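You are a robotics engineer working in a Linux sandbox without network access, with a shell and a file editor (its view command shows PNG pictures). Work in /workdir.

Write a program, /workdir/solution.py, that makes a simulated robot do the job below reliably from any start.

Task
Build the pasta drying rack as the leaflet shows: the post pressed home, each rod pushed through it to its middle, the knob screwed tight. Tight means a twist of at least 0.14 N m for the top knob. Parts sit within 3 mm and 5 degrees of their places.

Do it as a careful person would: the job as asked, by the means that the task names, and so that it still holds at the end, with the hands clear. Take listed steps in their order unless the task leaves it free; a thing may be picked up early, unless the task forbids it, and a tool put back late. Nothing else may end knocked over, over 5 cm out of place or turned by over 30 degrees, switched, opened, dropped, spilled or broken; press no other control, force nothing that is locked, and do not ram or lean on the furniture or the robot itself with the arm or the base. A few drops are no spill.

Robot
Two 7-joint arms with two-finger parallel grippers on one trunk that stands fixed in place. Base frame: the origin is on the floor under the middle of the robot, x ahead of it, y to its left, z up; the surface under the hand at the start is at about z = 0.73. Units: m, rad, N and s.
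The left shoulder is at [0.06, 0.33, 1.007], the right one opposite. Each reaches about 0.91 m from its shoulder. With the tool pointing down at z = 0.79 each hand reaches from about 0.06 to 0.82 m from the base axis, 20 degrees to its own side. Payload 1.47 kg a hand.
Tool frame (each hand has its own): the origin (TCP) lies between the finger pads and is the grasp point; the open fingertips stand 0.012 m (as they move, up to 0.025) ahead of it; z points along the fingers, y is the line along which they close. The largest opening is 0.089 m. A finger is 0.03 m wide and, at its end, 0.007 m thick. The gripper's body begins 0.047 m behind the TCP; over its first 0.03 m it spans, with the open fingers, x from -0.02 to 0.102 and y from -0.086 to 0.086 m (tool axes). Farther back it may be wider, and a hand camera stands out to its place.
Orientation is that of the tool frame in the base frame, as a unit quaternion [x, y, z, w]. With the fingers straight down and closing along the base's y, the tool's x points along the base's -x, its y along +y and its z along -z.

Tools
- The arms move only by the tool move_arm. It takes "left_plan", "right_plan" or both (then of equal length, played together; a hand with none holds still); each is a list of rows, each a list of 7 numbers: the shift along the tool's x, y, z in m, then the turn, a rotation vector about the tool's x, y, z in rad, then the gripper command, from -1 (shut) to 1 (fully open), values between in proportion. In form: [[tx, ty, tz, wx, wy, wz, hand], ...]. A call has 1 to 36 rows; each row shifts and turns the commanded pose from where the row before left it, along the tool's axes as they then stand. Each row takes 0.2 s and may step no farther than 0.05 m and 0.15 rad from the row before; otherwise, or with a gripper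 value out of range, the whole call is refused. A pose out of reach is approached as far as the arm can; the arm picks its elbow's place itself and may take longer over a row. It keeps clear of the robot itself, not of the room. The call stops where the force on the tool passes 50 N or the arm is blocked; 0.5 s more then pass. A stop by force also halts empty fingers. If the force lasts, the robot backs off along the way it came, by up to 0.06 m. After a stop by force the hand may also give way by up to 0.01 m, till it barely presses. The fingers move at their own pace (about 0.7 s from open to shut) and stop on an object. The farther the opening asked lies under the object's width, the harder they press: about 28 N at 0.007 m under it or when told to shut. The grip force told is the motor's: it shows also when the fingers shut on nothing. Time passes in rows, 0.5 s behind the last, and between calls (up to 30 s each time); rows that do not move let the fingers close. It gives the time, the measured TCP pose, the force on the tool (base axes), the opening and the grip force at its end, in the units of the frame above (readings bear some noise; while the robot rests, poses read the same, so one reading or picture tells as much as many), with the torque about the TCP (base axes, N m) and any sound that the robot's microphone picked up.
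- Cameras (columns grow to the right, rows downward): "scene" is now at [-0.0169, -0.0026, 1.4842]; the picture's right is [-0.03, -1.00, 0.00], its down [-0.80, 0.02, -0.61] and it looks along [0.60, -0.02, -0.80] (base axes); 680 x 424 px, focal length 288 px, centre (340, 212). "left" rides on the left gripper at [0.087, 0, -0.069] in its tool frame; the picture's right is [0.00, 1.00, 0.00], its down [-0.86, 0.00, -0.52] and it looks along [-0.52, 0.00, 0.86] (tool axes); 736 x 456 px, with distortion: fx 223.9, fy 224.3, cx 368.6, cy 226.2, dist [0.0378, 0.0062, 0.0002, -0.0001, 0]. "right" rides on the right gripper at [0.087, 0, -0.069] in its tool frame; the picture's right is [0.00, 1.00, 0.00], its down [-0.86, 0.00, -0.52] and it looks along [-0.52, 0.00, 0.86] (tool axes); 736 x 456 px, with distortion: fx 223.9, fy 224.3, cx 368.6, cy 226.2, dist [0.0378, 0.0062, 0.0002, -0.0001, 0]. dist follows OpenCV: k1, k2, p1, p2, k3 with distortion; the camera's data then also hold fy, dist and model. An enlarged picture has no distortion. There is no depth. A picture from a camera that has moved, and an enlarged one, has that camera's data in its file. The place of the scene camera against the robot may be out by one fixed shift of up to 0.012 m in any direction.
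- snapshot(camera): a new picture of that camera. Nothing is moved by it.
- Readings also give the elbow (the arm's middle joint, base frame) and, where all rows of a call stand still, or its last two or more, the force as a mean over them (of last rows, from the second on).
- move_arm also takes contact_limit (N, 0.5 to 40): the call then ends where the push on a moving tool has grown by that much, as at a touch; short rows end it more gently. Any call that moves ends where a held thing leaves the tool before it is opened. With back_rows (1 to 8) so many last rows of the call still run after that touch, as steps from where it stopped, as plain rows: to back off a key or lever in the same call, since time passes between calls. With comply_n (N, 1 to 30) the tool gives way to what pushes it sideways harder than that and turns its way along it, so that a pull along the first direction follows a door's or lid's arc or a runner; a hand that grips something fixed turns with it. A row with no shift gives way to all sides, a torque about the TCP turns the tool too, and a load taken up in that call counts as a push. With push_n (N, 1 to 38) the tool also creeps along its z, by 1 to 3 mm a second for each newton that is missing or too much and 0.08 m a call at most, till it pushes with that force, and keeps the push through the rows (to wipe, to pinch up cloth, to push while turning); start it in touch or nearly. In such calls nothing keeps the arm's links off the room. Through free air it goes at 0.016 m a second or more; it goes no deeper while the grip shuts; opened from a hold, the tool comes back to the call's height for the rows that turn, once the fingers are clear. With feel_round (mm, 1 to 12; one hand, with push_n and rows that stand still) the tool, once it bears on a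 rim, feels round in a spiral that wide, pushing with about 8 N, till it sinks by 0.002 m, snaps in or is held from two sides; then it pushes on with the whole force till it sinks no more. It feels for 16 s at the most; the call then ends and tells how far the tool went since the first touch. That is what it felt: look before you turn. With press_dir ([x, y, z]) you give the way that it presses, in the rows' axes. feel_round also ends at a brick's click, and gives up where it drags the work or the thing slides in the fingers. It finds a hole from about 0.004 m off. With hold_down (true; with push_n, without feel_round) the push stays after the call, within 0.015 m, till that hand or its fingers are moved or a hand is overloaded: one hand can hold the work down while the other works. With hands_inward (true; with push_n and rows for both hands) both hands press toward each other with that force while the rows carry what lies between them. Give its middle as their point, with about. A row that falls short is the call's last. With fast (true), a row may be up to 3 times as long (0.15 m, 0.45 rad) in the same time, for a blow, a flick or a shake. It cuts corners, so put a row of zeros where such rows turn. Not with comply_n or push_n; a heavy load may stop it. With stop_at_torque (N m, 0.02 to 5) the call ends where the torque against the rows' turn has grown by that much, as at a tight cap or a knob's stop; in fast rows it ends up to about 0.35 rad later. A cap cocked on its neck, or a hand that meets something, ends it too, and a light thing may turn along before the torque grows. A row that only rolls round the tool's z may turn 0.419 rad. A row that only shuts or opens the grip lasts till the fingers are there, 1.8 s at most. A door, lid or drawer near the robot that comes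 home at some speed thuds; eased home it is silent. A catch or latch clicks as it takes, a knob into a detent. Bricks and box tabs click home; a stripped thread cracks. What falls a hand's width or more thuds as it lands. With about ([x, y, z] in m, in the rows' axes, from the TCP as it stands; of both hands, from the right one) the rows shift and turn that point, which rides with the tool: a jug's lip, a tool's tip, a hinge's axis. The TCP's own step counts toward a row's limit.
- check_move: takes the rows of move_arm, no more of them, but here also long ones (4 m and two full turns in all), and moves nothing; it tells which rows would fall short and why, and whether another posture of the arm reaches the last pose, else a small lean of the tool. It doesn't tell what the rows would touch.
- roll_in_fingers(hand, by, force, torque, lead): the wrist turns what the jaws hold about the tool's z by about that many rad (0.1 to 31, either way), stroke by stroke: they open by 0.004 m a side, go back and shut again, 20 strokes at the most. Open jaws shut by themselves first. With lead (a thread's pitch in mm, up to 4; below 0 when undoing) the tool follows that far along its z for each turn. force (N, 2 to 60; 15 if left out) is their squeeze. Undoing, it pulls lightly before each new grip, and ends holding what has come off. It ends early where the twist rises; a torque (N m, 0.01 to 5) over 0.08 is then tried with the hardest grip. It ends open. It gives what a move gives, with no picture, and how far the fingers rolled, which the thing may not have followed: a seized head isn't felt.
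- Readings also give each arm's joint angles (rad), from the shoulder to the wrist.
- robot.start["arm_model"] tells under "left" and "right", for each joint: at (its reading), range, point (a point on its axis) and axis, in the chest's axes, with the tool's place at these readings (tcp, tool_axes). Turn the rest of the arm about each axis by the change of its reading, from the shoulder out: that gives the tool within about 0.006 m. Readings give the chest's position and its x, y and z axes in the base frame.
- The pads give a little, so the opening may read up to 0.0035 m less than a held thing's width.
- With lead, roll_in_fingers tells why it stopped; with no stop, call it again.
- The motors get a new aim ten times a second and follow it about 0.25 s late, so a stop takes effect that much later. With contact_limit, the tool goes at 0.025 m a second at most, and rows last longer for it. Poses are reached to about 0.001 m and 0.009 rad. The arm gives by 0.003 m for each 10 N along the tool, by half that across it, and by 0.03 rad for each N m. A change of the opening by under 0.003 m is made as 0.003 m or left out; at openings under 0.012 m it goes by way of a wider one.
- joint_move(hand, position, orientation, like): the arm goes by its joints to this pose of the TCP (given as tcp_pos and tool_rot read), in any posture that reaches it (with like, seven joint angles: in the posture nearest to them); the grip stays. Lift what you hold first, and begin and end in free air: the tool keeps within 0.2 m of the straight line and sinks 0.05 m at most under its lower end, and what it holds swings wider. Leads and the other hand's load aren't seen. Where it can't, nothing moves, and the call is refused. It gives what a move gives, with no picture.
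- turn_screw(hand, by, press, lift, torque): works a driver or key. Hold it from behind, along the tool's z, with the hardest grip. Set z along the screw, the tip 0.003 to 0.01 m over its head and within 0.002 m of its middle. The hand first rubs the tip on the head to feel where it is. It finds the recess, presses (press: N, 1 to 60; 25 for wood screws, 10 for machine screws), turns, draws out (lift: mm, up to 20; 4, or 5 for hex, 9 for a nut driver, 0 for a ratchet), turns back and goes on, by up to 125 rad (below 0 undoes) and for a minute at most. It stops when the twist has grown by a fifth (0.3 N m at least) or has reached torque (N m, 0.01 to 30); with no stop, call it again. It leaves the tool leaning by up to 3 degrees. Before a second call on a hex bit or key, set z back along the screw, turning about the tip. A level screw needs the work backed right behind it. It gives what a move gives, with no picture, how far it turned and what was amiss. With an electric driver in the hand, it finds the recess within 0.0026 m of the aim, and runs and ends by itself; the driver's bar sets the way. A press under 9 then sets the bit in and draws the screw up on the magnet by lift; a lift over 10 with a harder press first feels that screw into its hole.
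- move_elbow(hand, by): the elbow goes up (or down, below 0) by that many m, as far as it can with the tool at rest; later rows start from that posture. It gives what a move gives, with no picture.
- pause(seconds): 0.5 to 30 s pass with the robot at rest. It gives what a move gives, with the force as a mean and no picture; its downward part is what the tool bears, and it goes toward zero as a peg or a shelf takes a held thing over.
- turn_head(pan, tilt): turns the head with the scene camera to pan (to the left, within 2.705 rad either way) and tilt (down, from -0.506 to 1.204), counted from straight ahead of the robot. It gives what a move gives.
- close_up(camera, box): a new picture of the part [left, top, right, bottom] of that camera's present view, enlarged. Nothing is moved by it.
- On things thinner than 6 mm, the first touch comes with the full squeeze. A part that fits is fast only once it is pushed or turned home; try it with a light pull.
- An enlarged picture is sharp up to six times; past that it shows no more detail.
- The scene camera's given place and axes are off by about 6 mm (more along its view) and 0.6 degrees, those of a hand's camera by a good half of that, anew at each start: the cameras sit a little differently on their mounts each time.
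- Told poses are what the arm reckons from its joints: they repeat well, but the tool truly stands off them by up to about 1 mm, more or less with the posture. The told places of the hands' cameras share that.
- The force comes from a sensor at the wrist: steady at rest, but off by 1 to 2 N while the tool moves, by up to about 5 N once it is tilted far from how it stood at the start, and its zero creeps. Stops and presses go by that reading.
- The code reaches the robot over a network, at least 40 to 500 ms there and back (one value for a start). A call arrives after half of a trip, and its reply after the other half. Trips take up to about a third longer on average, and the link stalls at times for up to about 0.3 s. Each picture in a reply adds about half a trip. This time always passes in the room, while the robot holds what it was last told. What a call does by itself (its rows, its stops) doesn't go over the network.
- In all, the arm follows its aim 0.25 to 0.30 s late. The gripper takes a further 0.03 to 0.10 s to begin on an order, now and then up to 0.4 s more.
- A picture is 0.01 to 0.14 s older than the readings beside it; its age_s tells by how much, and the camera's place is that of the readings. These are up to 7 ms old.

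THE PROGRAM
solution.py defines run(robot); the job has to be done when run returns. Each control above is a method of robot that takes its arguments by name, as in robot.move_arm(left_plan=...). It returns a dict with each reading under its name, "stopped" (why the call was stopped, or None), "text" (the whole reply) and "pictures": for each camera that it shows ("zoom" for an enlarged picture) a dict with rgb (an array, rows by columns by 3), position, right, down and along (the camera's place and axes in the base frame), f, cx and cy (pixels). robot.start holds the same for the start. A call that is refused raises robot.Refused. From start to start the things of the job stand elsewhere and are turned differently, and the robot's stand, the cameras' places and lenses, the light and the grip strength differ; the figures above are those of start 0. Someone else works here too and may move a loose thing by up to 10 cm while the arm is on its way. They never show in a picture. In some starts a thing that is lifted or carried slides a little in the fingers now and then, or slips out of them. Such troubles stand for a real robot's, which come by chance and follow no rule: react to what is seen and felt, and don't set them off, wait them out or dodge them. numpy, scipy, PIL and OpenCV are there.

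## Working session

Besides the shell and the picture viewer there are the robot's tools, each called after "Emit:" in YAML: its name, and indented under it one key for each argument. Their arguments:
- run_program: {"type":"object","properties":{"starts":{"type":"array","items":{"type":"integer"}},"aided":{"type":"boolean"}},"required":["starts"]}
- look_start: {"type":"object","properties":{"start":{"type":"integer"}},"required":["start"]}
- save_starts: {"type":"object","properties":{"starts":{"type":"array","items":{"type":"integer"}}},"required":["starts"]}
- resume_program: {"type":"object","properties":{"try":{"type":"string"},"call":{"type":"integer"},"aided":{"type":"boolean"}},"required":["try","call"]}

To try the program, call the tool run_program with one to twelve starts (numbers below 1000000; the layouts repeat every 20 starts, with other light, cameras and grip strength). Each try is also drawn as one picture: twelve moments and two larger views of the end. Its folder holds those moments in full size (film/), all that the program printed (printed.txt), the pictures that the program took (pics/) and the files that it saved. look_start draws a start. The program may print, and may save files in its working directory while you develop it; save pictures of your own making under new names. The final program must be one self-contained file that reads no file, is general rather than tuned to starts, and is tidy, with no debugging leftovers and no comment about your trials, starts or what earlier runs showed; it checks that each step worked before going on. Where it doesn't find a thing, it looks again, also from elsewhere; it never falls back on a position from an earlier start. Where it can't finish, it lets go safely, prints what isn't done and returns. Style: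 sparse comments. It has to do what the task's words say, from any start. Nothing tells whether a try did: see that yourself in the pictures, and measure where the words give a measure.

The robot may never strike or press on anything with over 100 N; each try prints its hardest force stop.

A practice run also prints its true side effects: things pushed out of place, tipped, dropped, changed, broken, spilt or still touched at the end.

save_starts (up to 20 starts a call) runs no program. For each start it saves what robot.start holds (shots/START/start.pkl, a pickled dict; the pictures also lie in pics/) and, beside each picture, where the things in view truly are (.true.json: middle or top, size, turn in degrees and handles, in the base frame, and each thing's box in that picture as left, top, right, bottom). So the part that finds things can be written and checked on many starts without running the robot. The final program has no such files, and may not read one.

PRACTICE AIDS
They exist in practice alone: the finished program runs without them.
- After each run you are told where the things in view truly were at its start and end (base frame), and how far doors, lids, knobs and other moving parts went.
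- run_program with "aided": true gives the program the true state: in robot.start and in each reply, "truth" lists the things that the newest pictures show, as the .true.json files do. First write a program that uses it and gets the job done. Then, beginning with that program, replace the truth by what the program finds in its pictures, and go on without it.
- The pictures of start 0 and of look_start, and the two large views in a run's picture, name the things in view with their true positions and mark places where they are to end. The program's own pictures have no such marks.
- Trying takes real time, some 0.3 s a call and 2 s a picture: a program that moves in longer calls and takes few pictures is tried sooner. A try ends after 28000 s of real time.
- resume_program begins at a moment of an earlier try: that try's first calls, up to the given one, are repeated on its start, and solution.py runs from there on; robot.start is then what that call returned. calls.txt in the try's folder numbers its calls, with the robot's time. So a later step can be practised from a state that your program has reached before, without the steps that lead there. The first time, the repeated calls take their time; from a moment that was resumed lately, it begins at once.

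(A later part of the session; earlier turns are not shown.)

```bash
cd /workdir && cat dev/p6_job.py
```

```text
ENTRY = 95 * DEG  # the side from which the rods go in
FIRST_STROKE = 2 * POST_RADIUS + 0.008
PLAY, SWAY = 0.88 * MM, [0.015, 0.015, 0]  # of a rod in its hole
STEEP, FLAT = 0.2, 0.7  # how far the hand leans out from the rack at a rod
LEANS = (-0.9, 0.45)  # how far the hand can lean at the table
KNOB_HOLD = down(ENTRY - PI + 0.9)
TIGHT = 0.22  # N m, with a margin over what the task asks


def lengthwise(p, axis, up):
    """A rod's frame at p: z along axis, y as near to up as can be."""
    side = unit(np.cross(up, axis))
    return pose(p, np.column_stack([side, np.cross(axis, side), axis]))


def rod_hold(along, depth, lean):
    """The tool's pose in a rod's frame, with the hand's camera toward z."""
    R = LYING.T @ down(0, lean)
    return pose(along * EZ - depth * R[:, 2], R)


def poised(hole, held, gap):
    """The tool pose with the held rod's tip this far before the post."""
    rod = lengthwise(held[:3, 3], held[:3, 2] * np.sign(held[0, 2]), -EZ)
    return hole @ pose(EZ * (POST_RADIUS + gap + ROD_HALF)) @ inv(rod)


def hanging(offset):
    """A loose rod's pose in its hole, with its middle this far out."""
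    bearing = np.clip(ROD_HALF + POST_RADIUS - offset - 0.007, 0.009, 2 * POST_RADIUS)
    return spin(EX * PLAY / bearing * (offset > POST_RADIUS)) @ pose(EZ * offset)


class Job(Bench):
    """The leaflet's steps."""

    def foot_grasps(self, arm, T, wish=None):
        """Top grasps beside the notch, with the camera over the notch.
        A foot that has fallen over is taken past the notch, which leaves that grasp to the other hand."""
        def cost(end):
            azimuth = heading(end[:3, 0])
            turn = wrap(azimuth - arm.outward(T[:3, 3]))
            return max(abs(turn), 0 if wish is None else abs(turn + wrap(wish - azimuth, PI)))

        grasps = []
        for lean, end in product((0, -0.25), sorted((T, T @ spin(EZ * PI)), key=cost)):
            quarters = round(np.arctan2(end[2, 1], end[2, 2]) / (PI / 2))
            if quarters != -arm.sign:
                grasp = pose((0.045 if quarters else -0.045, 0, 0.02 if quarters % 2 else 0.012), down(0, lean))
                grasps.append(end @ pose(LOWER.box.mean(0), rot(EX * -quarters * PI / 2)) @ grasp)
        return grasps

    def hand_over(self, giver):
        """Passes a foot that lay on its side or back to the other hand, which takes it by its top. Gives that hand."""
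        taker, shape, held = self.other(giver), giver.load.shape, giver.load.T
        held = held if held[0, 0] > 0 else held @ spin(EZ * PI)
        grasp = pose((-0.045, 0, 0.027), down(0))
        top = toward(taker.sign * (PI - np.arccos(np.clip(-held[2, 2], -1, 1)) / 2))
        meeting = pose((0.42 - 0.2 * top[0], 0, self.table + 0.26), np.column_stack([EZ, np.cross(top, EZ), top]))
        self.park(taker)
        self.bring(giver, [[meeting @ inv(held)]])
        taker.width, T = FULL_OPENING, giver.tcp @ held
        self.travel(taker, backed(T @ grasp, 0.08), height=0.2, rest=1)
        T = taker.tcp @ self.in_hand(taker, shape, inv(taker.tcp) @ T)
        if not self.take(taker, shape, T, T @ grasp):
            raise Trouble(f"the {NAMES[shape]} could not be passed over")
        taker.source = pose([*giver.source[:2, 3], self.table + grasp[2, 3]], down(heading(giver.source[:3, 0])))
        self.let_go(giver)
        giver.move(backed(giver.aim, 0.06))
        self.park(giver)
        return taker

    def find_foot(self, shape):
        self.park(*self.arms)
        T = next(self.sightings(self.right, shape), None)
        if T is None:
            raise Trouble(f"no {NAMES[shape]} was found")
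        return T

    def pick_foot(self, shape, near, wish=None):
        """Gets a foot into a hand, right side up. Gives that hand and the foot's pose in it."""
        arm = self.left if near[1, 3] > 0.03 else self.right
        if self.pick(arm, shape, lambda T: self.foot_grasps(arm, T, wish), FULL_OPENING)[2, 2] > -0.7:
            arm = self.hand_over(arm)
        return arm, arm.load.T

    def set_lower_foot(self):
        """Lays the lower foot where both hands reach it and the rods will have room."""
        T = self.find_foot(LOWER)
        cells, room = self.bare_spots(0.17, Body(LOWER, Frame(T)))
        left, right = (norm((cells - arm.shoulder)[:, :2], axis=1) for arm in self.arms)
        strain = 0.7 * np.maximum(np.maximum(left, right) - 0.58, 0) + 3 * np.maximum(right - 0.6, 0)
        spot = cells[np.argmax(room - strain - 0.15 * norm(cells - T[:3, 3], axis=1))]
        yaw = ENTRY - HOLES[0][1]
        arm, held = self.pick_foot(LOWER, T, yaw)
        goals = self.facing_out(arm, held, [pose(spot, rot(EZ * (yaw + flip))) for flip in (0, PI)])
        goal = goals[self.bring(arm, [[raised(goal, z) @ inv(held) for z in (0.06, 0)] for goal in goals])]
        held = self.in_hand(arm, LOWER, held)
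        arm.go(raised(goal, 0.03) @ inv(held), step=0.01, contact_limit=8)
        self.lower(arm, (goal @ inv(held))[2, 3] - 0.008)
        T = levelled(arm.tcp @ held)
        self.let_go(arm)
        self.calibrate(T)

    def facing_out(self, arm, held, goals):
        """The goals for a held foot, first those that have the hand's camera away from the robot."""
        return sorted(goals, key=lambda T: -(T @ inv(held))[:3, 0] @ toward(arm.outward(T[:3, 3])))

    def calibrate(self, T):
        """Works out how the cameras sit on their mounts, from views of the lower foot."""
        foot, centre = Body(LOWER, Frame(T, 0.008, [0.001, 0.001, 0.04])), T[:3, 3]
        views = []
        for arm in self.arms:
            self.park(self.other(arm))
            for turn, lean, distance in ((1.6, 0.15, 0.19), (1.6, -0.55, 0.25), (0, -0.2, 0.2), (-1.6, -0.55, 0.25), (-1.6, 0.15, 0.19)):
                with suppress(OutOfReach):
                    azimuths = arm.outward(centre) + turn * np.array([1, 0.7])
                    self.travel(arm, *(self.eyes.stand(arm, centre, a, lean, distance) for a in azimuths), height=0.08, rest=1)
                    views.append(self.eyes.view(arm.side, corners(LOWER, T), 0.02))
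        self.park(self.right)
        views.append(self.eyes.view("scene", corners(LOWER, T), 0.03))
        for name, mount in self.eyes.mount.items():
            mount.restart(*((0.01, 0.012) if name == "scene" else (0.005, 0.008)))
        fit([(view, [foot]) for view in views], 35 * MM)
        failed = min(match(view, foot) for view in views) < GOOD_MATCH
        for mount in self.eyes.mount.values():
            mount.T = mount.prior if failed else mount.T
            mount.restart()
        if failed:
            raise Trouble("the lower foot moved while it was looked at")
        self.rack = foot.frames[0].restart()
        self.table = self.rack.T[2, 3]
        self.built = [foot]

    def mate(self, arm, home, depth, play):
        """Lowers the held part from depth above home into its seat and presses it, to within play."""
        arm.trim(raised(home, depth + 0.003), 0.003)
        arm.move(raised(home, -0.002), step=0.002, contact_limit=5)
        if arm.tcp[2, 3] - home[2, 3] > depth - 0.003:
            arm.press([arm.aim] * 3, 15, feel_round=3)
        arm.press([arm.aim] * 10, 25)
        if arm.tcp[2, 3] - home[2, 3] > play:
            raise Trouble("the part did not go into its seat")

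    def set_cross_foot(self):
        arm, held = self.pick_foot(CROSS, self.find_foot(CROSS))
        goals = self.facing_out(arm, held, [self.rack.T @ spin(EZ * turn) for turn in (PI / 2, -PI / 2)])
        seat = inv(self.rack.T) @ goals[self.bring(arm, [[raised(goal, z) @ inv(held) for z in (0.06, 0)] for goal in goals])]
        held = self.in_hand(arm, CROSS, held)
        for height in (0.036, 0.019):
            arm.trim(raised(self.rack.T @ seat, height) @ inv(held))
            held = self.sight(arm, CROSS, held, [self.eyes.view(name, self.rack_points()) for name in (arm.side, "scene")])
        self.mate(arm, self.rack.T @ seat @ inv(held), 0.015, 0.002)
        self.let_go(arm)
        self.built.append(Body(CROSS, self.rack, Frame(seat, [0.0004, 0.0004, 0], [0, 0, 0.015])))

    def post_grasps(self, T):
        """Grasps round the post's middle, with the camera toward its top."""
        side = unit(np.cross(T[:3, 2], EZ))
        R = np.column_stack([T[:3, 2], side, np.cross(T[:3, 2], side)])
        return [backed(pose(carry(T, along * EZ), R @ rot(EX * roll)), 0.014 if roll else 0.005)
                for along in (0.15, 0.19) for roll in (0, 0.3, -0.3)]

    def set_post(self):
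        arm, top = self.right, FOOT[2] * EZ
        facing_left = toward(arm.outward(self.rack.T[:3, 3]) + 0.3)
        seats = lambda held: sorted((pose(top), pose(top, rot(EZ * PI))), key=lambda S: -(self.rack.T @ S @ inv(held))[:3, 2] @ facing_left)
        onward = lambda held: [[raised(self.rack.T @ seat, z) @ inv(held) for z in (0.07, 0)] for seat in seats(held)]
        self.park(self.left)
        held = self.pick(arm, POST, self.post_grasps, 0.062, onward)
        seat = seats(held)[self.bring(arm, onward(held))]
        held = self.in_hand(arm, POST, held)
        mouth = carry(self.rack.T, top)
        area = mouth + np.array(list(product((-0.04, 0.04), (-0.04, 0.04), (-0.03, 0.1))))
        for height in (0.039, 0.031):
            arm.trim(raised(self.rack.T @ seat, height) @ inv(held))
            views = [self.from_side(mouth, area), self.eyes.view("scene", np.vstack([area, mouth + 0.34 * EZ]))]
            held = self.sight(arm, POST, held, views)
        arm.heard.clear()
        self.mate(arm, self.rack.T @ seat @ inv(held), TENON[2], TENON[2] / 2)
        self.let_go(arm)
        self.post = Body(POST, self.rack, Frame(seat))
        self.built.append(self.post)
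        arm.move(backed(arm.aim, 0.14))

    def post_top(self):
        return carry(self.post.T, POST_HEIGHT * EZ)

    def post_is_home(self):
        sounds = [line for line in self.right.heard if "snap" in line or "pop" in line]
        return bool(sounds) and "snap" in sounds[-1]

    def press_post(self):
        """Unless it has snapped in, presses the post with a fingertip on either side of its stud."""
        arm = self.right
        self.park(*self.arms)
        self.find_rack()
        for _ in range(2):
            if self.post_is_home():
                return
            arm.width = 0.018
            goal = pose(self.post_top() + fingertip(arm.width) * EZ, down(ENTRY - PI))
            self.travel(arm, raised(goal, 0.025), height=0.38, rest=1)
            arm.move(raised(goal, -0.005), step=0.004, contact_limit=4)
            arm.press([arm.aim] * 14, 38)
            proud = arm.tcp[2, 3] - goal[2, 3]
            arm.width = 0.024
            arm.go(raised(goal, 0.04))
        if proud > 3.5 * MM and not self.post_is_home():
            raise Trouble("the post will not go home")

    def turn_rack(self, k):
        """The right hand takes the post by its top, astride the top rod, turns hole k to the entry side and holds it there."""
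        arm, top = self.right, self.post_top() - 0.012 * EZ
        turn = wrap(ENTRY - heading(self.post.T[:3, :3] @ toward(HOLES[k][1])), PI)
        azimuth = ENTRY + wrap(HOLES[max([k, *self.rods])][1] - HOLES[k][1], PI)
        grasps = [(pose(top, down(a - turn)), pose(top, down(a))) for a in (azimuth - PI, azimuth)]
        start, end = grasps[0]
        far, off = arm.miss(start)
        if far < 0.01 and abs(turn) < 0.12 and not arm.width:
            return
        if far < 0.01 and off < 0.55:
            arm.grip(0.048)
        else:
            self.free(arm)
            arm.width = 0.065
            start, end = grasps[self.travel(arm, *([raised(a, 0.07), a, b] for a, b in grasps), height=0.38)]
            arm.go(start, step=0.02, contact_limit=6)
        arm.trim(start)
        if abs(arm.grip(0) - 2 * POST_RADIUS) > 0.003:
            raise Trouble("the post's top was missed")
        arm.move(end, raised(end, -0.002), turn=0.07, rest=1)
        self.rack.T = pose(top, rot(EZ * turn)) @ pose(-top) @ self.rack.T
        self.find_rack()

    def rod_grasps(self, T):
        """Grasps at the rod's middle, then toward its ends; the fingers go deeper where it lies in the comb."""
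        outward = T[:3, 2] * np.sign(T[:3, 2] @ toward(self.left.outward(T[:3, 3]) + 0.5))
        in_comb = abs(T[2, 3] - self.table - 0.024) < 0.005 and abs(T[2, 2]) < 0.03
        below = 0.0107 if in_comb else 0.0048
        grasps = []
        for holds in ((0, STEEP), (-0.025, STEEP), (0.045, STEEP)), ((0.09, STEEP), (0.045, LEANS[1]), (0.1, LEANS[1])):
            for back, (along, lean) in product((outward, -outward), holds):
                depth = fingertip(0.019) - (below - 0.015 * np.sin(lean)) / np.cos(lean)
                grasps.append(lengthwise(T[:3, 3], back, EZ) @ rod_hold(along, depth, lean))
        return grasps

    def feed(self, goal, axis, zero):
        """Slides the held rod along axis till the tool is abreast of goal, giving way to side loads."""
        arm, ease, stops = self.left, np.zeros(3), 0
        for _ in range(12):
            rest = (goal[:3, 3] - arm.tcp[:3, 3]) @ axis
            if abs(rest) < 0.6 * MM or stops > 4 or arm.opening < 0.008:
                return
            way, start = axis * np.sign(rest), pose(ease) @ arm.aim
            end = pose(way * np.clip(abs(rest) - ease @ way, 1.2 * MM, 0.05)) @ start
            stopped = bool(arm.move(start, end, step=0.0025, contact_limit=3, rest=3))
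            stops += stopped
            side = np.cross(way, np.cross(arm.force - zero, way))
            ease = unit(side) * (0.5 + 0.3 * min(norm(side), 4)) * MM * (norm(side) > 0.8) - way * 0.002 * stopped

    def enter_rod(self, k):
        """Brings a rod and pushes its tip through hole k."""
        arm, (height, angle) = self.left, HOLES[k]
        entry = lengthwise(carry(self.post.T, height * EZ), toward(ENTRY), EZ)
        onward = lambda held: [[raised(poised(entry, held, 0.06), 0.03), poised(entry, held, -FIRST_STROKE)]]
        held = self.pick(arm, ROD, self.rod_grasps, 0.019, onward)
        lay, self.last_rod = arm.tcp @ held, None
        arm.go(raised(arm.aim, 0.02), step=0.01)
        self.bring(arm, onward(held))
        self.turn_rack(k)
        facing_entry = np.sign(self.post.T[:3, :3] @ toward(angle) @ toward(ENTRY))
        hole = self.post.frames[1].T @ lengthwise(height * EZ, toward(angle) * facing_entry, EZ)
        for _ in range(3):
            for gap in (0.025, 0.008):
                arm.go(poised(self.rack.T @ hole, held, gap), step=0.01, rest=2, contact_limit=5)
                mouth = carry(self.rack.T @ hole, POST_RADIUS * EZ)
                views = [self.eyes.view(arm.side), self.eyes.view(arm.side, np.array([mouth, arm.tcp[:3, 3]]), 0.03),
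                         self.eyes.view("scene", np.vstack([self.rack_points(), corners(ROD, arm.tcp @ held)]))]
                held = self.sight(arm, ROD, held, views)
            axis = self.rack.T @ hole
            arm.trim(poised(axis, held, 0.004))
            self.feed(poised(axis, held, -FIRST_STROKE), axis[:3, 2], arm.force)
            offset = (inv(axis) @ arm.tcp @ held)[2, 3]
            if offset < ROD_HALF + (-0.012 if arm.opening > 0.008 else 0.012):
                arm.load, self.last_rod = None, lay
                self.rods[k] = Body(ROD, self.rack, Frame(hole), Frame(hanging(offset)))
                return
            if arm.opening < 0.008:
                raise Trouble("the rod has slipped")
            arm.move(poised(axis, held, 0.025), step=0.003, contact_limit=15)
        raise Trouble("the rod would not go into its hole")

    def fit_rods(self, views, rods):
        """Measures rods in their holes. Gives how well each matches."""
        for reach in (4 * MM, 10 * MM):
            for rod in rods:
                seat, slide = rod.frames[2], slide_to_ends(views, rod.T, 0.06, self.built, rod)
                if abs(slide) > 2.5 * MM:
                    seat.T = hanging(seat.T[2, 3] + slide)
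                seat.restart([0.0003, 0.0003, 0.005], SWAY)
            self.measure(views, rods, reach)
            for rod in rods:
                rod.frames[2].restart()
            shares = [max(match(view, rod, self.built) for view in views) for rod in rods]
            if min(shares) > GOOD_MATCH:
                break
        return shares

    def rod_offset(self, k, lean):
        """Looks down on the end of rod k. Gives how far its middle stands out of the post, toward the left hand."""
        arm, rod, flip = self.left, self.rods[k], spin(EY * PI)
        if rod.T[:3, 2] @ toward(ENTRY) < 0:
            rod.frames[1].T, rod.frames[2].T = rod.frames[1].T @ flip, flip @ rod.frames[2].T @ flip
        end, clear = carry(rod.T, ROD_HALF * EZ), rod.T @ rod_hold(ROD_HALF + 0.045, 0.008, lean)
        above = pose(end + 0.08 * EZ, rot(EZ * 0.35)) @ pose(-end) @ clear
        if arm.miss(clear)[0] < 0.25 and norm(carry(inv(rod.T), arm.aim[:3, 3])[:2]) < 0.035:
            arm.grip(0.028)
            arm.go(clear, above, step=0.025, rest=1)
        else:
            arm.width = 0.028
            self.travel(arm, [above, clear, rod.T @ rod_hold(ROD_HALF - 0.025, 0.008, lean)], height=0.3, rest=1)
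        area = np.vstack([self.rack_points(), corners(ROD, rod.T)])
        share, = self.fit_rods([self.eyes.view(arm.side), self.eyes.view("scene", area, 0.03)], [rod])
        if share < 0.3:
            del self.rods[k]
        if share < GOOD_MATCH:
            raise Trouble("the rod is not where it was left")
        return rod.frames[2].T[2, 3]

    def straddle(self, T, lean):
        """Brings the open left fingers onto the end of the rod at T."""
        self.left.go(T @ rod_hold(ROD_HALF + 0.045, 0.008, lean), step=0.025)
        self.left.go(T @ rod_hold(ROD_HALF - 0.025, 0.008, lean), step=0.02, rest=3, contact_limit=6)

    def centre_rod(self, k):
        """Takes rod k by its end and pushes it to its middle."""
        arm, rod = self.left, self.rods[k]
        lean = STEEP if k == max(self.rods) else FLAT
        for _ in range(6):
            offset = self.rod_offset(k, lean)
            if abs(offset) < 1.4 * MM:
                return
            axis = chain(rod.frames[:2])
            self.straddle(axis @ hanging(offset), lean)
            zero, held = arm.force, inv(arm.tcp) @ axis @ hanging(offset)
            held[1, 3] -= carry(held, (ROD_HALF - 0.025) * EZ)[1]
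            if abs(arm.grip(0) - 2 * ROD_RADIUS) > 0.003:
                continue
            if offset > 2 * POST_RADIUS:
                arm.go(raised(axis @ pose(EZ * offset) @ inv(held), 0.001), step=0.002, rest=3)
            self.feed(axis @ inv(held), axis[:3, 2], zero)
            rod.frames[2].T = hanging((inv(axis) @ arm.tcp @ held)[2, 3])
        raise Trouble("the rod would not go to its middle")

    def set_rod(self, k):
        """A rod that has to be searched for is fetched before the right hand takes the post, as that arm hides the table."""
        if k in self.rods or self.last_rod is not None:
            self.turn_rack(k)
        if k not in self.rods:
            self.enter_rod(k)
        self.centre_rod(k)

    def check_rods(self):
        """Looks all rods over, and centres again any that have shifted."""
        arm, rods = self.left, dict(self.rods)
        self.recover()
        self.find_rack()
        area = np.vstack([corners(body.shape, body.T) for body in self.parts])
        views = [self.eyes.view("scene", area)]
        arm.width = 0.01
        self.travel(arm, *(self.eyes.stand(arm, carry(self.post.T, 0.2 * EZ), ENTRY + turn, 0.6, 0.38) for turn in (0, 0.4)), height=0.3, rest=1)
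        views.append(self.eyes.view(arm.side, area))
        for rod in rods.values():
            rod.frames[2].restart(0, SWAY)
        self.measure(views, rods.values())
        shares = self.fit_rods(views, rods.values())
        self.park(arm)
        good = [k for k, share in zip(rods, shares) if share > 0.4 and abs(rods[k].frames[2].T[2, 3]) < 2.2 * MM]
        strays = [k for k in range(len(HOLES)) if k not in good]
        for k in strays:
            self.set_rod(k)
            self.park(arm)
        if strays:
            self.turn_rack(len(HOLES) - 1)
            self.recover()

    def knob_grasps(self, T):
        """Grasps from above; those come first that leave the knob most nearly in line with the fingers."""
        centre, up = middle(KNOB, T), T[:3, 2] if T[2, 2] < 0.998 else EZ
        natural = self.right.outward(centre)
        rated = []
        for azimuth in (*(natural + np.arange(-4, 5) * 0.45), heading(up), heading(up) + PI):
            slant = np.clip(np.arctan2(up @ toward(azimuth), up[2]), *LEANS)
            for lean, side in product({slant, 0, 0.25, -0.25, -0.5, *LEANS}, (0, 0.3, -0.3)):
                R = down(azimuth, lean) @ rot(EX * side)
                skew = norm(between(up, -R[:, 2]))
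                cost = (skew > 0.07) + skew + 0.3 * abs(wrap(azimuth - natural)) + 0.2 * abs(lean) + abs(side)
                if abs(up @ R[:, 1]) < 0.45:
                    rated.append((cost, pose(centre + 0.005 * EZ - 0.01 * R[:, 2], R)))
        return [grasp for _, grasp in sorted(rated, key=lambda item: item[0])]

    def fetch_knob(self):
        """Gets the knob into the right hand, in line with the fingers; if it isn't, stands it on bare wood and takes it anew."""
        arm = self.right
        self.park(*self.arms)
        cells, room = self.bare_spots(0.08)
        reach = norm((cells - arm.shoulder)[:, :2], axis=1)
        room -= np.maximum(0.3 - norm(self.from_rack(cells), axis=1), 0) + np.maximum(np.abs(reach - 0.45) - 0.15, 0)
        for _ in range(5):
            held = self.pick(arm, KNOB, self.knob_grasps, 0.049)
            if held[2, 2] < -0.997:
                return held
            spot = cells[np.argmax(room - 0.05 * norm(cells - arm.tcp[:3, 3], axis=1))]
            lean = np.clip(np.arctan2(-held[0, 2], -held[2, 2]), *LEANS)
            turns = [down(arm.outward(spot) + turn, lean) for turn in (0, -0.8, 0.8, -1.6, 1.6)]
            goals = [pose(spot + KNOB_RADIUS * EZ - R @ middle(KNOB, held), R) for R in turns]
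            self.put_down(arm, *sorted(goals, key=lambda goal: not self.suits(arm, goal, backed(goal, 0.06))))
        raise Trouble("the knob will not stand upright")

    def knob_area(self):
        return self.post_top() + np.array(list(product((-0.03, 0.03), (-0.03, 0.03), (-0.08, 0.06))))

    def set_knob(self):
        """Brings the knob and leaves it on its stud."""
        arm = self.right
        held = self.fetch_knob()

        def holding(height):
            return pose(self.post_top() + height * EZ - KNOB_HOLD @ held[:3, 3], KNOB_HOLD)

        self.bring(arm, [[holding(0.035), holding(0.0)]])
        held = self.in_hand(arm, KNOB, held)
        for _ in range(3):
            for height in (0.022, 0.017):
                arm.trim(holding(height))
                views = [self.from_side(self.post_top(), self.knob_area()), self.eyes.view("scene", self.knob_area()),
                         self.eyes.view("scene", self.rack_points())]
                held = self.sight(arm, KNOB, held, views)
            if held[2, 2] > -np.cos(5 * DEG):
                raise Trouble("the knob has tilted in the fingers")
            arm.trim(holding(0.015))
            arm.move(holding(0.0), step=0.0015, contact_limit=3)
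            gap = (arm.tcp @ held)[2, 3] - self.post_top()[2]
            if gap < STUD_HEIGHT - 2.5 * MM:
                arm.grip(0.048)
                arm.load = None
                self.knob = Body(KNOB, self.rack, Frame(pose(EZ * (FOOT[2] + POST_HEIGHT))), Frame(pose(EZ * gap)))
                return
        raise Trouble("the knob would not go onto its stud")

    def knob_gap(self):
        """Measures how far the knob stands above the post."""
        views = [self.eyes.view("scene", self.knob_area()), self.eyes.view("scene", self.rack_points())]
        seat = self.knob.frames[2].restart([0.0003, 0.0003, 0.005], [0.03, 0.03, 0])
        self.measure(views, [self.knob], 6 * MM)
        seat.restart()
        if match(views[0], self.knob, self.built) < 0.45:
            self.knob = None
            raise Trouble("the knob is not on the post")
        return seat.T[2, 3]

    def screw_knob(self):
        """Screws the knob down and tight, while the left fingers keep the top rod from swinging round."""
        arm, top = self.right, len(HOLES) - 1
        if self.knob is None:
            self.set_knob()
        gap = self.knob_gap()
        goal = pose(self.post_top() + (gap + KNOB_HEIGHT - 0.001) * EZ, KNOB_HOLD)
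        if arm.miss(goal)[0] > 0.01:
            arm.width = 0.06
            self.travel(arm, [raised(goal, 0.035), goal], height=0.39)
        arm.trim(goal)
        self.rod_offset(top, FLAT)
        self.straddle(self.rods[top].T, FLAT)
        self.left.grip(0.017)
        stiff = any(arm.roll(5 * PI, 0.1) for _ in range(4))
        self.knob.frames[2].T = pose(EZ * (arm.tcp[2, 3] - goal[2, 3] + gap))
        if self.knob_gap() > 2.5 * MM:
            if stiff:
                arm.roll(-5 * PI, 0.3)
            raise Trouble("the knob did not run down its thread")
        if not any(arm.roll(1.0, torque) for torque in (TIGHT, TIGHT, 0.8 * TIGHT)):
            raise Trouble("the knob did not come tight")

    def steps(self):
        yield "lay the lower foot", self.set_lower_foot, ()
        yield "fit the cross foot", self.set_cross_foot, ()
        yield "stand the post in the feet", self.set_post, ()
        yield "press the post home", self.press_post, ()
        for k in range(len(HOLES)):
            yield f"rod {k + 1}", self.set_rod, (k,)
        yield "check the rods", self.check_rods, ()
        yield "check the post", self.press_post, ()
        yield "screw the knob tight", self.screw_knob, ()
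        yield "look the rack over", self.check_rods, ()

    def attempt(self, name, step, arguments):
        for again in range(7):
            try:
                if again:
                    self.recover()
                if again and self.rack:
                    self.find_rack()
                step(*arguments)
                return True
            except (Trouble, self.robot.Refused) as trouble:
                print(f"{name}: {trouble}")
        return False

    def work(self, first=0):
        steps = list(self.steps())[first:]
        while steps and self.attempt(*steps[0]):
            steps.pop(0)
        if not steps:
            print("the rack is built")
            return
        for arm in self.arms:
            with suppress(Trouble, self.robot.Refused):
                self.free(arm)
                self.park(arm)
        print("not done:", ", ".join(name for name, _, _ in steps))


def run(robot):
    Job(robot).work()
```

```bash
cd /workdir && cat dev/p3_arm.py dev/p4_eyes.py dev/p2_search.py
```

```text
ARM_LENGTH, WRIST = 0.71, 0.247  # shoulder to wrist, wrist to TCP
# Balls (x, y, z, radius) round the gripper's body, its camera and the wrist, in the tool frame.
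HAND = [(0.08, 0, -0.07, 0.03), (0.04, 0, -0.09, 0.035), (0, 0.025, -0.09, 0.04), (0, -0.025, -0.09, 0.04),
        (0, 0, -0.13, 0.05), (0, 0, -0.18, 0.05), (0, 0, -0.24, 0.06)]
FINGER = [(0.002, 0.008, 0.017), (0.008, -0.02, 0.02), (0.022, -0.055, 0.025)]


class Arm:
    """One arm: keeps the commanded pose and turns goals into rows."""

    def __init__(self, robot, side):
        self.robot, self.side = robot, side
        model = robot.start["arm_model"][side]
        self.shoulder = np.add(model["point"][0], robot.start["chest position"])
        self.sign = np.sign(self.shoulder[1])
        self.roll_sign = np.sign(np.dot(model["axis"][6], model["tool_axes"][2]))
        self.heard = []
        self.read(robot.start)
        self.aim = self.tcp.copy()
        self.width = FULL_OPENING
        self.load = self.source = None  # the loose part it carries, in the tool frame, and where it took it

    def read(self, reply):
        get = lambda name: reply[f"{self.side}_{name}"]
        self.tcp = pose(get("tcp_pos"), Rotation.from_quat(get("tool_rot")).as_matrix())
        self.force = np.array(reply.get(f"{self.side}_mean force", get("contact_force")))
        self.opening = get("opening")
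        self.joints, self.elbow = np.array(get("joint angles")), np.array(get("elbow"))
        self.heard += [line for line in reply["text"].splitlines() if line.startswith("heard")]
        return reply["stopped"]

    def outward(self, p):
        return heading(np.asarray(p) - self.shoulder)

    def overreach(self, T):
        """How much too far from the shoulder the wrist would be with the tool at T."""
        return norm(backed(T, WRIST)[:3, 3] - self.shoulder) - ARM_LENGTH

    def bodies(self):
        """What the arm hides from a camera."""
        ends = self.shoulder, self.elbow, backed(self.tcp, WRIST)[:3, 3]
        links = [Body(Link(norm(b - a)), Frame(pose(a, rot(between(EZ, b - a))))) for a, b in zip(ends, ends[1:])]
        return [Body(Gripper(self.opening), Frame(self.tcp)), *links]

    def balls(self, T):
        """What the hand, its load and the forearm take up with the tool at T."""
        half = max(self.width, self.opening) / 2
        balls = np.array(HAND + [(0, s * (half + y), z, radius) for y, z, radius in FINGER for s in (1, -1)])
        if self.load:
            balls = np.vstack([balls, beads(self.load.shape, self.load.T)])
        wrist = backed(T, WRIST)[:3, 3]
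        back = -toward(self.outward(wrist))
        return np.vstack([np.column_stack([carry(T, balls[:, :3]), balls[:, 3]]),
                          [*(wrist + 0.08 * back), 0.07], [*(wrist + 0.18 * back + 0.04 * EZ), 0.06]])

    def path(self, A, B, step, turn):
        """Poses from A to B; the wrist rolls the way that keeps it off its limit."""
        swing = between(A[:3, 2], B[:3, 2])
        roll = heading((rot(swing) @ A[:3, :3]).T @ B[:3, 0])
        if abs(roll) > 1.2:
            sweep = wrap(self.outward(B[:3, 3]) - self.outward(self.tcp[:3, 3]))
            done = heading((rot(between(self.tcp[:3, 2], A[:3, 2])) @ self.tcp[:3, :3]).T @ A[:3, 0])
            wrist = self.joints[6] * self.roll_sign + done + sweep
            roll = min(roll + np.array([0, 2 * PI, -2 * PI]), key=lambda r: abs(wrist + r) + 0.1 * abs(r))
        shift = B[:3, 3] - A[:3, 3]
        n = int(np.ceil(max(norm(shift) / step, np.hypot(norm(swing), roll) / turn) - 1e-6))
        return [pose(A[:3, 3] + shift * s, rot(swing * s) @ A[:3, :3] @ rot(EZ * roll * s))
                for s in np.linspace(0, 1, n + 1)[1:]]

    def trace(self, goals, step, turn):
        return [T for A, B in zip([self.aim, *goals], goals) for T in self.path(A, B, step, turn)] or [goals[-1]]

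    def plan(self, poses):
        hand = np.clip(2 * self.width / FULL_OPENING - 1, -1, 1)
        steps = [inv(A) @ B for A, B in zip([self.aim, *poses], poses)]
        return {f"{self.side}_plan": [[float(v) for v in (*S[:3, 3], *rotvec(S[:3, :3]), hand)] for S in steps]}

    def reaches(self, *goals):
        try:
            return "every row is in reach" in self.robot.check_move(**self.plan(self.trace(goals, 0.2, 0.7)[:36]))["text"]
        except self.robot.Refused:
            return False

    def play(self, poses, rest=0, **options):
        """Runs through poses; gives why it stopped, or None."""
        poses = list(poses) + [poses[-1]] * rest
        for first in range(0, len(poses), 36):
            part = poses[first:first + 36]
            stopped = self.read(self.robot.move_arm(**self.plan(part), **options))
            self.aim = self.tcp.copy() if stopped else part[-1]
            if stopped:
                return stopped
        return None

    def move(self, *goals, step=0.04, turn=0.14, **options):
        return self.play(self.trace(goals, step, turn), **options)

    def press(self, poses, force, **options):
        """Runs through poses while pressing straight down."""
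        self.play(poses, push_n=force, press_dir=[float(v) for v in -self.aim[2, :3]], **options)
        self.aim = self.tcp.copy()

    def miss(self, T):
        D = inv(T) @ self.tcp
        return norm(D[:3, 3]), norm(rotvec(D[:3, :3]))

    def go(self, *goals, **options):
        """A move through free air that has to arrive."""
        stopped = self.move(*goals, **options)
        for retries in (2, 1, 0):
            far, off = self.miss(goals[-1])
            if norm(self.force) > 12:
                self.aim = self.tcp.copy()
                self.move(pose(unit(self.force) * 0.01) @ self.aim)
                raise Trouble(f"the {self.side} hand has met something")
            if stopped or not retries or far > 0.05 or (far < 2 * MM and off < 0.015):
                break
            self.aim = self.tcp.copy()
            stopped = self.move(goals[-1], **options)
        if far > 5 * MM or off > 0.04:
            self.aim = self.tcp.copy()
            raise Trouble(f"the {self.side} hand fell short by {far:.3f} m ({stopped or 'out of reach'})")

    def trim(self, goal, step=0.01):
        """A short, wary move that ends as near to goal as the arm can."""
        zero = self.force
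        self.go(goal, step=step, rest=2, contact_limit=8)
        for _ in range(2):
            far, off = self.miss(goal)
            if (far < 0.8 * MM and off < 0.008) or norm(self.force - zero) > 4:
                break
            D = inv(goal) @ self.tcp
            self.aim = goal @ pose(0.6 * D[:3, 3], rot(0.6 * rotvec(D[:3, :3])))
            self.move(goal, rest=2, contact_limit=8)

    def take_posture(self, T, joints):
        """Goes to T by the joints, in the posture nearest to these."""
        with suppress(self.robot.Refused):
            self.read(self.robot.joint_move(hand=self.side, like=joints, position=T[:3, 3].tolist(),
                                            orientation=Rotation.from_matrix(T[:3, :3]).as_quat().tolist()))
        self.aim = self.tcp.copy()

    def roll(self, by, torque):
        """Turns the knob between the fingers. Gives whether the twist rose to the torque."""
        stopped = self.read(self.robot.roll_in_fingers(hand=self.side, by=by, torque=torque, lead=float(np.sign(by)) * KNOB_PITCH))
        self.aim, self.width = self.tcp.copy(), self.opening
        return "torque" in (stopped or "")

    def grip(self, width):
        self.width = width
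        self.play([self.aim])
        return self.opening

    def rest(self):
        self.read(self.robot.pause(seconds=0.5))
        self.aim = self.tcp.copy()


class Eyes:
    """The three cameras and how each sits on its mount."""

    def __init__(self, robot, arms, rods):
        self.robot, self.arms, self.rods = robot, arms, rods
        pictures = robot.start["pictures"]
        self.wide = {name: dict(pic, rgb=None, size=pic["rgb"].shape[1::-1]) for name, pic in pictures.items()}
        self.table = {name: table_colour(pic["rgb"]) for name, pic in pictures.items()}
        self.nominal = {side: inv(arm.tcp) @ camera_pose(self.wide[side]) for side, arm in arms.items()}
        self.nominal["scene"] = np.eye(4)
        self.mount = {name: Frame(T) for name, T in self.nominal.items()}

    def box(self, name, points, margin):
        """The part of the camera's picture that holds the points."""
        pic = self.wide[name]
        size = np.array(pic["size"], float)
        if points is None:
            return [0.0, 0.0, *map(float, size)]
        stance = self.arms[name].tcp if name in self.arms else camera_pose(pic)
        c = carry(inv(stance @ self.mount[name].T), points)
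        depth = np.maximum(c[:, 2:], 0.02)
        spots = np.concatenate([c[:, :2] + s * margin for s in (1, -1)]) / np.tile(depth, (2, 1))
        r2 = np.minimum(np.sum(spots ** 2, 1, keepdims=True), 4)
        k1, k2 = pic.get("dist", (0, 0))[:2]
        uv = np.clip(spots * (1 + k1 * r2 + k2 * r2 ** 2) * pic["f"] + [pic["cx"], pic["cy"]], 0, size)
        extent = size * np.clip((np.ptp(uv, axis=0) / size).max(), 1 / 6, 1)
        corner = np.clip((uv.min(0) + uv.max(0) - extent) / 2, 0, size - extent)
        return [float(v) for v in (*corner, *(corner + extent))]

    def view(self, name, points=None, margin=0.012):
        pic = self.robot.close_up(camera=name, box=self.box(name, points, margin))["pictures"]["zoom"]
        stance = Frame(camera_pose(pic) @ inv(self.nominal[name]), 0.5 * MM, 0.001)
        robot = [body for arm in self.arms.values() for body in arm.bodies()]
        return View(pic, [stance, self.mount[name]], self.table[name], [*robot, *self.rods.values()])

    def stand(self, arm, target, azimuth, lean, distance):
        """The tool pose from which the hand's camera sees the target clear of the fingers."""
        away = (target - arm.shoulder) * [1, 1, 0]
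        R = rot(np.cross(unit(away), EZ) * np.clip(2.5 * (norm(away) - 0.58), 0, 0.5)) @ down(azimuth, lean)
        eye = target - distance * R @ rot(EY * -0.26) @ EZ
        return pose(eye - R @ self.mount[arm.side].T[:3, 3], R)


LOWER, CROSS, POST = Foot(True), Foot(False), Post()
ROD = Turned("pale", [(0.004, -ROD_HALF), (ROD_RADIUS, 0.003 - ROD_HALF), (ROD_RADIUS, ROD_HALF - 0.003), (0.004, ROD_HALF)], 0.004)
KNOB = Turned("dark", [(0.0148, 0), (KNOB_RADIUS, 0.0033), (KNOB_RADIUS, 0.0217), (0.013, KNOB_HEIGHT)], 0.0015)
LYING = np.array([[0, 0, 1], [1, 0, 0], [0, 1, 0.0]])
CELL = 0.003
FLOOR_PLAN = np.stack(np.meshgrid(np.arange(0.12, 0.95, CELL), np.arange(-0.85, 0.85, CELL), indexing="ij"), -1)


def corners(shape, T):
    low, high = shape.box
    return carry(T, np.array(np.meshgrid(*zip(low, high))).reshape(3, -1).T)


def middle(shape, T):
    return carry(T, shape.box.mean(0))


def turned(shape, T, w):
    """The part at T, turned about its middle by w (own axes)."""
    return T @ pose(shape.box.mean(0), rot(w)) @ pose(-shape.box.mean(0))


def beads(shape, T):
    """A string of balls (x, y, z, radius) along a part."""
    size = np.ptp(shape.box, axis=0)
    radius = np.median(size) / 2
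    along = np.linspace(-1, 1, 16) * (size.max() / 2 - radius)
    return np.column_stack([middle(shape, T) + np.outer(along, T[:3, np.argmax(size)]), np.full(16, radius)])


def at_height(z):
    return np.dstack([FLOOR_PLAN, np.full(FLOOR_PLAN.shape[:2], z)])


def overhead(view, name, z):
    """One of the view's maps, laid flat at height z."""
    uv, _ = view.project(at_height(z))
    return sample(view.maps[name], uv.clip(-9, 9999)) * view.shows(uv, 0)


def bars(plan, length, width, gap, count):
    """The best places for a bar in a flat map, as (score, place, angle)."""
    n = int((length / 2 + gap + 0.012) / CELL)
    x, y = np.mgrid[-n:n + 1, -n:n + 1] * CELL
    best, angles = np.zeros(plan.shape), np.zeros(plan.shape)
    for angle in np.arange(0, 180, 2 if length > width else 180) * DEG:
        u, v = np.abs(x * np.cos(angle) + y * np.sin(angle)), np.abs(y * np.cos(angle) - x * np.sin(angle))
        outside = np.maximum(u - length / 2, v - width / 2) if length > width else np.hypot(u, v) - width / 2
        core, rim = ramp(-outside, -CELL / 2, CELL / 2), (outside > gap) & (outside < gap + 0.009)
        score = cv2.filter2D(plan.astype(np.float32), -1, core / core.sum() - rim / rim.sum(), borderType=cv2.BORDER_CONSTANT)
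        angles[score > best] = angle
        best = np.maximum(best, score)
    found = []
    for _ in range(count):
        k = np.unravel_index(np.argmax(best), best.shape)
        found.append((best[k], FLOOR_PLAN[k], angles[k]))
        offset = (FLOOR_PLAN - FLOOR_PLAN[k]) @ rot(EZ * angles[k])[:2, :2]
        best[(np.abs(offset[..., 0]) < length * 0.7 + 0.01) & (np.abs(offset[..., 1]) < width * 0.8 + 0.006)] = 0
    return [item for item in found if item[0] > 0.3]


def guesses(view, shape, table_z, near=None, known=()):
    """Rough poses of parts of this shape that lie on the table in the view, best first."""
    length, width, gap, z, count = {LOWER: (0.24, 0.046, 0.006, 0.018, 3), CROSS: (0.24, 0.046, 0.006, 0.022, 3),
                                    POST: (0.32, 0.036, 0.006, 0.028, 2), ROD: (0.3, 0.012, 0.004, 0.024, 12),
                                    KNOB: (0.036, 0.036, 0.008, 0.02, 4)}[shape]
    plan = overhead(view, shape.wood, table_z + z)
    if near is not None:
        plan[norm(FLOOR_PLAN - near[:2], axis=2) > 0.16 + length / 2] = 0
    cells = np.nonzero(plan > 0.05)
    plan[tuple(np.array(cells)[:, hidden_by_parts(view, at_height(table_z + z)[cells], known)])] = 0
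    poses = []
    for _, (x, y), angle in bars(plan, length, width, gap, count):
        R = rot(EZ * angle) @ (LYING if shape in (POST, ROD) else np.eye(3))
        poses.append(pose(np.array([x, y, table_z + z]) - R @ shape.box.mean(0), R))
    return poses


def hidden_by_parts(view, X, bodies):
    """Which points appear at or next to one of the bodies."""
    mask = np.zeros(view.size[::-1], np.uint8)
    for body in bodies:
        uv, depth = view.project(corners(body.shape, body.T))
        if depth.min() > 0.01:
            cv2.fillConvexPoly(mask, cv2.convexHull(uv.clip(-9999, 9999).astype(np.int32)), 1)
    mask = cv2.dilate(mask, np.ones((5, 5), np.uint8))
    u, v = np.clip(view.project(X)[0], 0, view.size - 1).astype(int).T
    return mask[v, u] > 0


def hole_darkness(views, T):
    """How much darker than their rims the post's holes look, were it at T."""
    total = []
    for view in views:
        eye = chain(view.frames)[:3, 3]
        for height, angle in PLAIN_HOLES:
            for out in (toward(angle), -toward(angle)):
                spot = carry(T, out * POST_RADIUS + EZ * (height + np.array([0, 0.003, -0.003, 0.0098, -0.0098]))[:, None])
                uv, _ = view.project(spot)
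                square = unit(eye - spot[0]) @ T[:3, :3] @ out
                if square > 0.4 and view.shows(uv).all():
                    bright = sample(view.maps["bright"], uv)
                    total.append(square * np.clip(bright[3:].max() - bright[:3].mean(), 0, 0.8))
    return sum(total) / (len(total) + 2)


def slide_to_ends(views, T, reach, bodies=(), own=None):
    """How far along itself the rod at T has to go to cover what the views show of it."""
    shifts = np.arange(-reach, reach + MM / 2, MM)
    along = np.arange(-ROD_HALF - reach - 0.02, ROD_HALF + reach + 0.02, MM)
    X, score = carry(T, np.outer(along, EZ)), -np.minimum(np.abs(shifts) / (4 * MM), 1 + np.abs(shifts) / 0.03)
    for view in views:
        eye = chain(view.frames)[:3, 3]
        aside = np.cross(unit(X - eye), T[:3, 2])
        sine = np.maximum(norm(aside, axis=1), 0.1)
        uv, depth = view.project(X + np.array([-8.5, -4, -2, 0, 2, 4, 8.5])[:, None, None] * MM * unit(aside))
        rgb, pale = sample(view.rgb, uv.clip(-9, 9999)), sample(view.maps["pale"], uv[2:5].clip(-9, 9999)).mean(0)
        core = rgb[2:5].mean(0)
        contrast = lambda a, b: ramp(norm(a - b, axis=-1) / (norm(core, axis=-1) + 20), 0.03, 0.15)
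        outlined = (contrast(rgb[0], rgb[1:3].mean(0)) + contrast(rgb[6], rgb[4:6].mean(0))) / 2
        others = [body for body in (*bodies, *view.clutter) if body is not own]
        seen = sine * view.shows(uv[3]) * (depth[3] > 0.03) * ~hidden(X + ROD_RADIUS * unit(eye - X), eye, others)
        alone = ~in_line(X, eye, [body for body in others if body.shape.wood == "pale"])
        total = np.cumsum(seen * alone * (pale * (0.5 + 0.5 * outlined) - 0.55))
        step = seen * contrast(np.roll(core, 2, 0), np.roll(core, -2, 0))
        for side in (1, -1):
            end = shifts + side * ROD_HALF
            end += side * 0.005 * np.interp(end, along, np.sqrt(1 - sine ** 2) / sine)
            score += side * np.interp(end - MM / 2, along, total) + 2 * np.interp(end, along, step * np.roll(pale, 3 * side))
    return shifts[np.argmax(score)]


def fit_lying(views, shape, T, reach=10 * MM):
    """Fits a part that lies loose, from a rough pose. Gives its pose and how well it matches."""
    def attempt(start, span, turn):
        pivot = pose(shape.box.mean(0))
        body = Body(shape, Frame(start @ pivot, 0.012, turn), Frame(inv(pivot)))
        for view in views:
            view.frames[0].T = view.frames[0].prior.copy()
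        fit([(view, [body]) for view in views], span)
        return body.T, min(match(view, body) for view in views)

    if shape is POST:
        T = attempt(T, reach, [0.06, 0.06, 0])[0]
        ends = [T, T @ pose(EZ * (POST_HEIGHT - TENON[2]), rot(EX * PI)), T @ pose(EZ * POST_HEIGHT, rot(EX * PI))]
        options = [E @ pose(EZ * slide, rot(EZ * roll)) for E in ends
                   for slide in (-0.012, -0.006, 0, 0.006, 0.012) for roll in np.arange(0, PI, 12 * DEG)]
        return attempt(max(options, key=lambda option: hole_darkness(views, option)), 5 * MM, [0.03, 0.03, 0.15])
    if shape is ROD:
        T = attempt(T, min(reach, 7 * MM), [0.04, 0.04, 0])[0]
        return attempt(T @ pose(EZ * slide_to_ends(views, T, 0.15)), 4 * MM, [0.04, 0.04, 0])
    if shape is KNOB:
        results = []
        for tilt, count in ((0, 1), (PI, 1), (0.4, 6), (PI / 2, 12)):
            for way in toward(np.arange(count) * 2 * PI / count):
                results.append(attempt(pose(middle(shape, T), rot(way * tilt)) @ pose(-shape.box.mean(0)), reach, [0.2, 0.2, 0]))
            best = max(results, key=lambda result: result[1])
            if best[1] > 0.8 and tilt:
                break
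        return best
    results, slack = [], [0.1, 0.08, 0.08]
    for roll in (0, PI, PI / 2, -PI / 2):
        flat = attempt(turned(shape, T, EX * roll), reach, slack)
        results.append(flat)
        for tilt, span in ((0.17 * EX, 4 * MM), (-0.17 * EX, 4 * MM), (0.17 * EY, reach), (-0.17 * EY, reach)):
            if results[-1][1] > 0.88:
                return results[-1]
            results.append(attempt(turned(shape, flat[0], tilt), span, slack))
    return max(results, key=lambda result: result[1])


def recognise(view, shape, T, reach):
    """Like fit_lying; a lower foot that looks more like the cross foot counts for less."""
    fitted, share = fit_lying([view], shape, T, reach)
    return fitted, share * (0.6 if shape is LOWER and fit_lying([view], CROSS, T, reach)[1] > share else 1)
```

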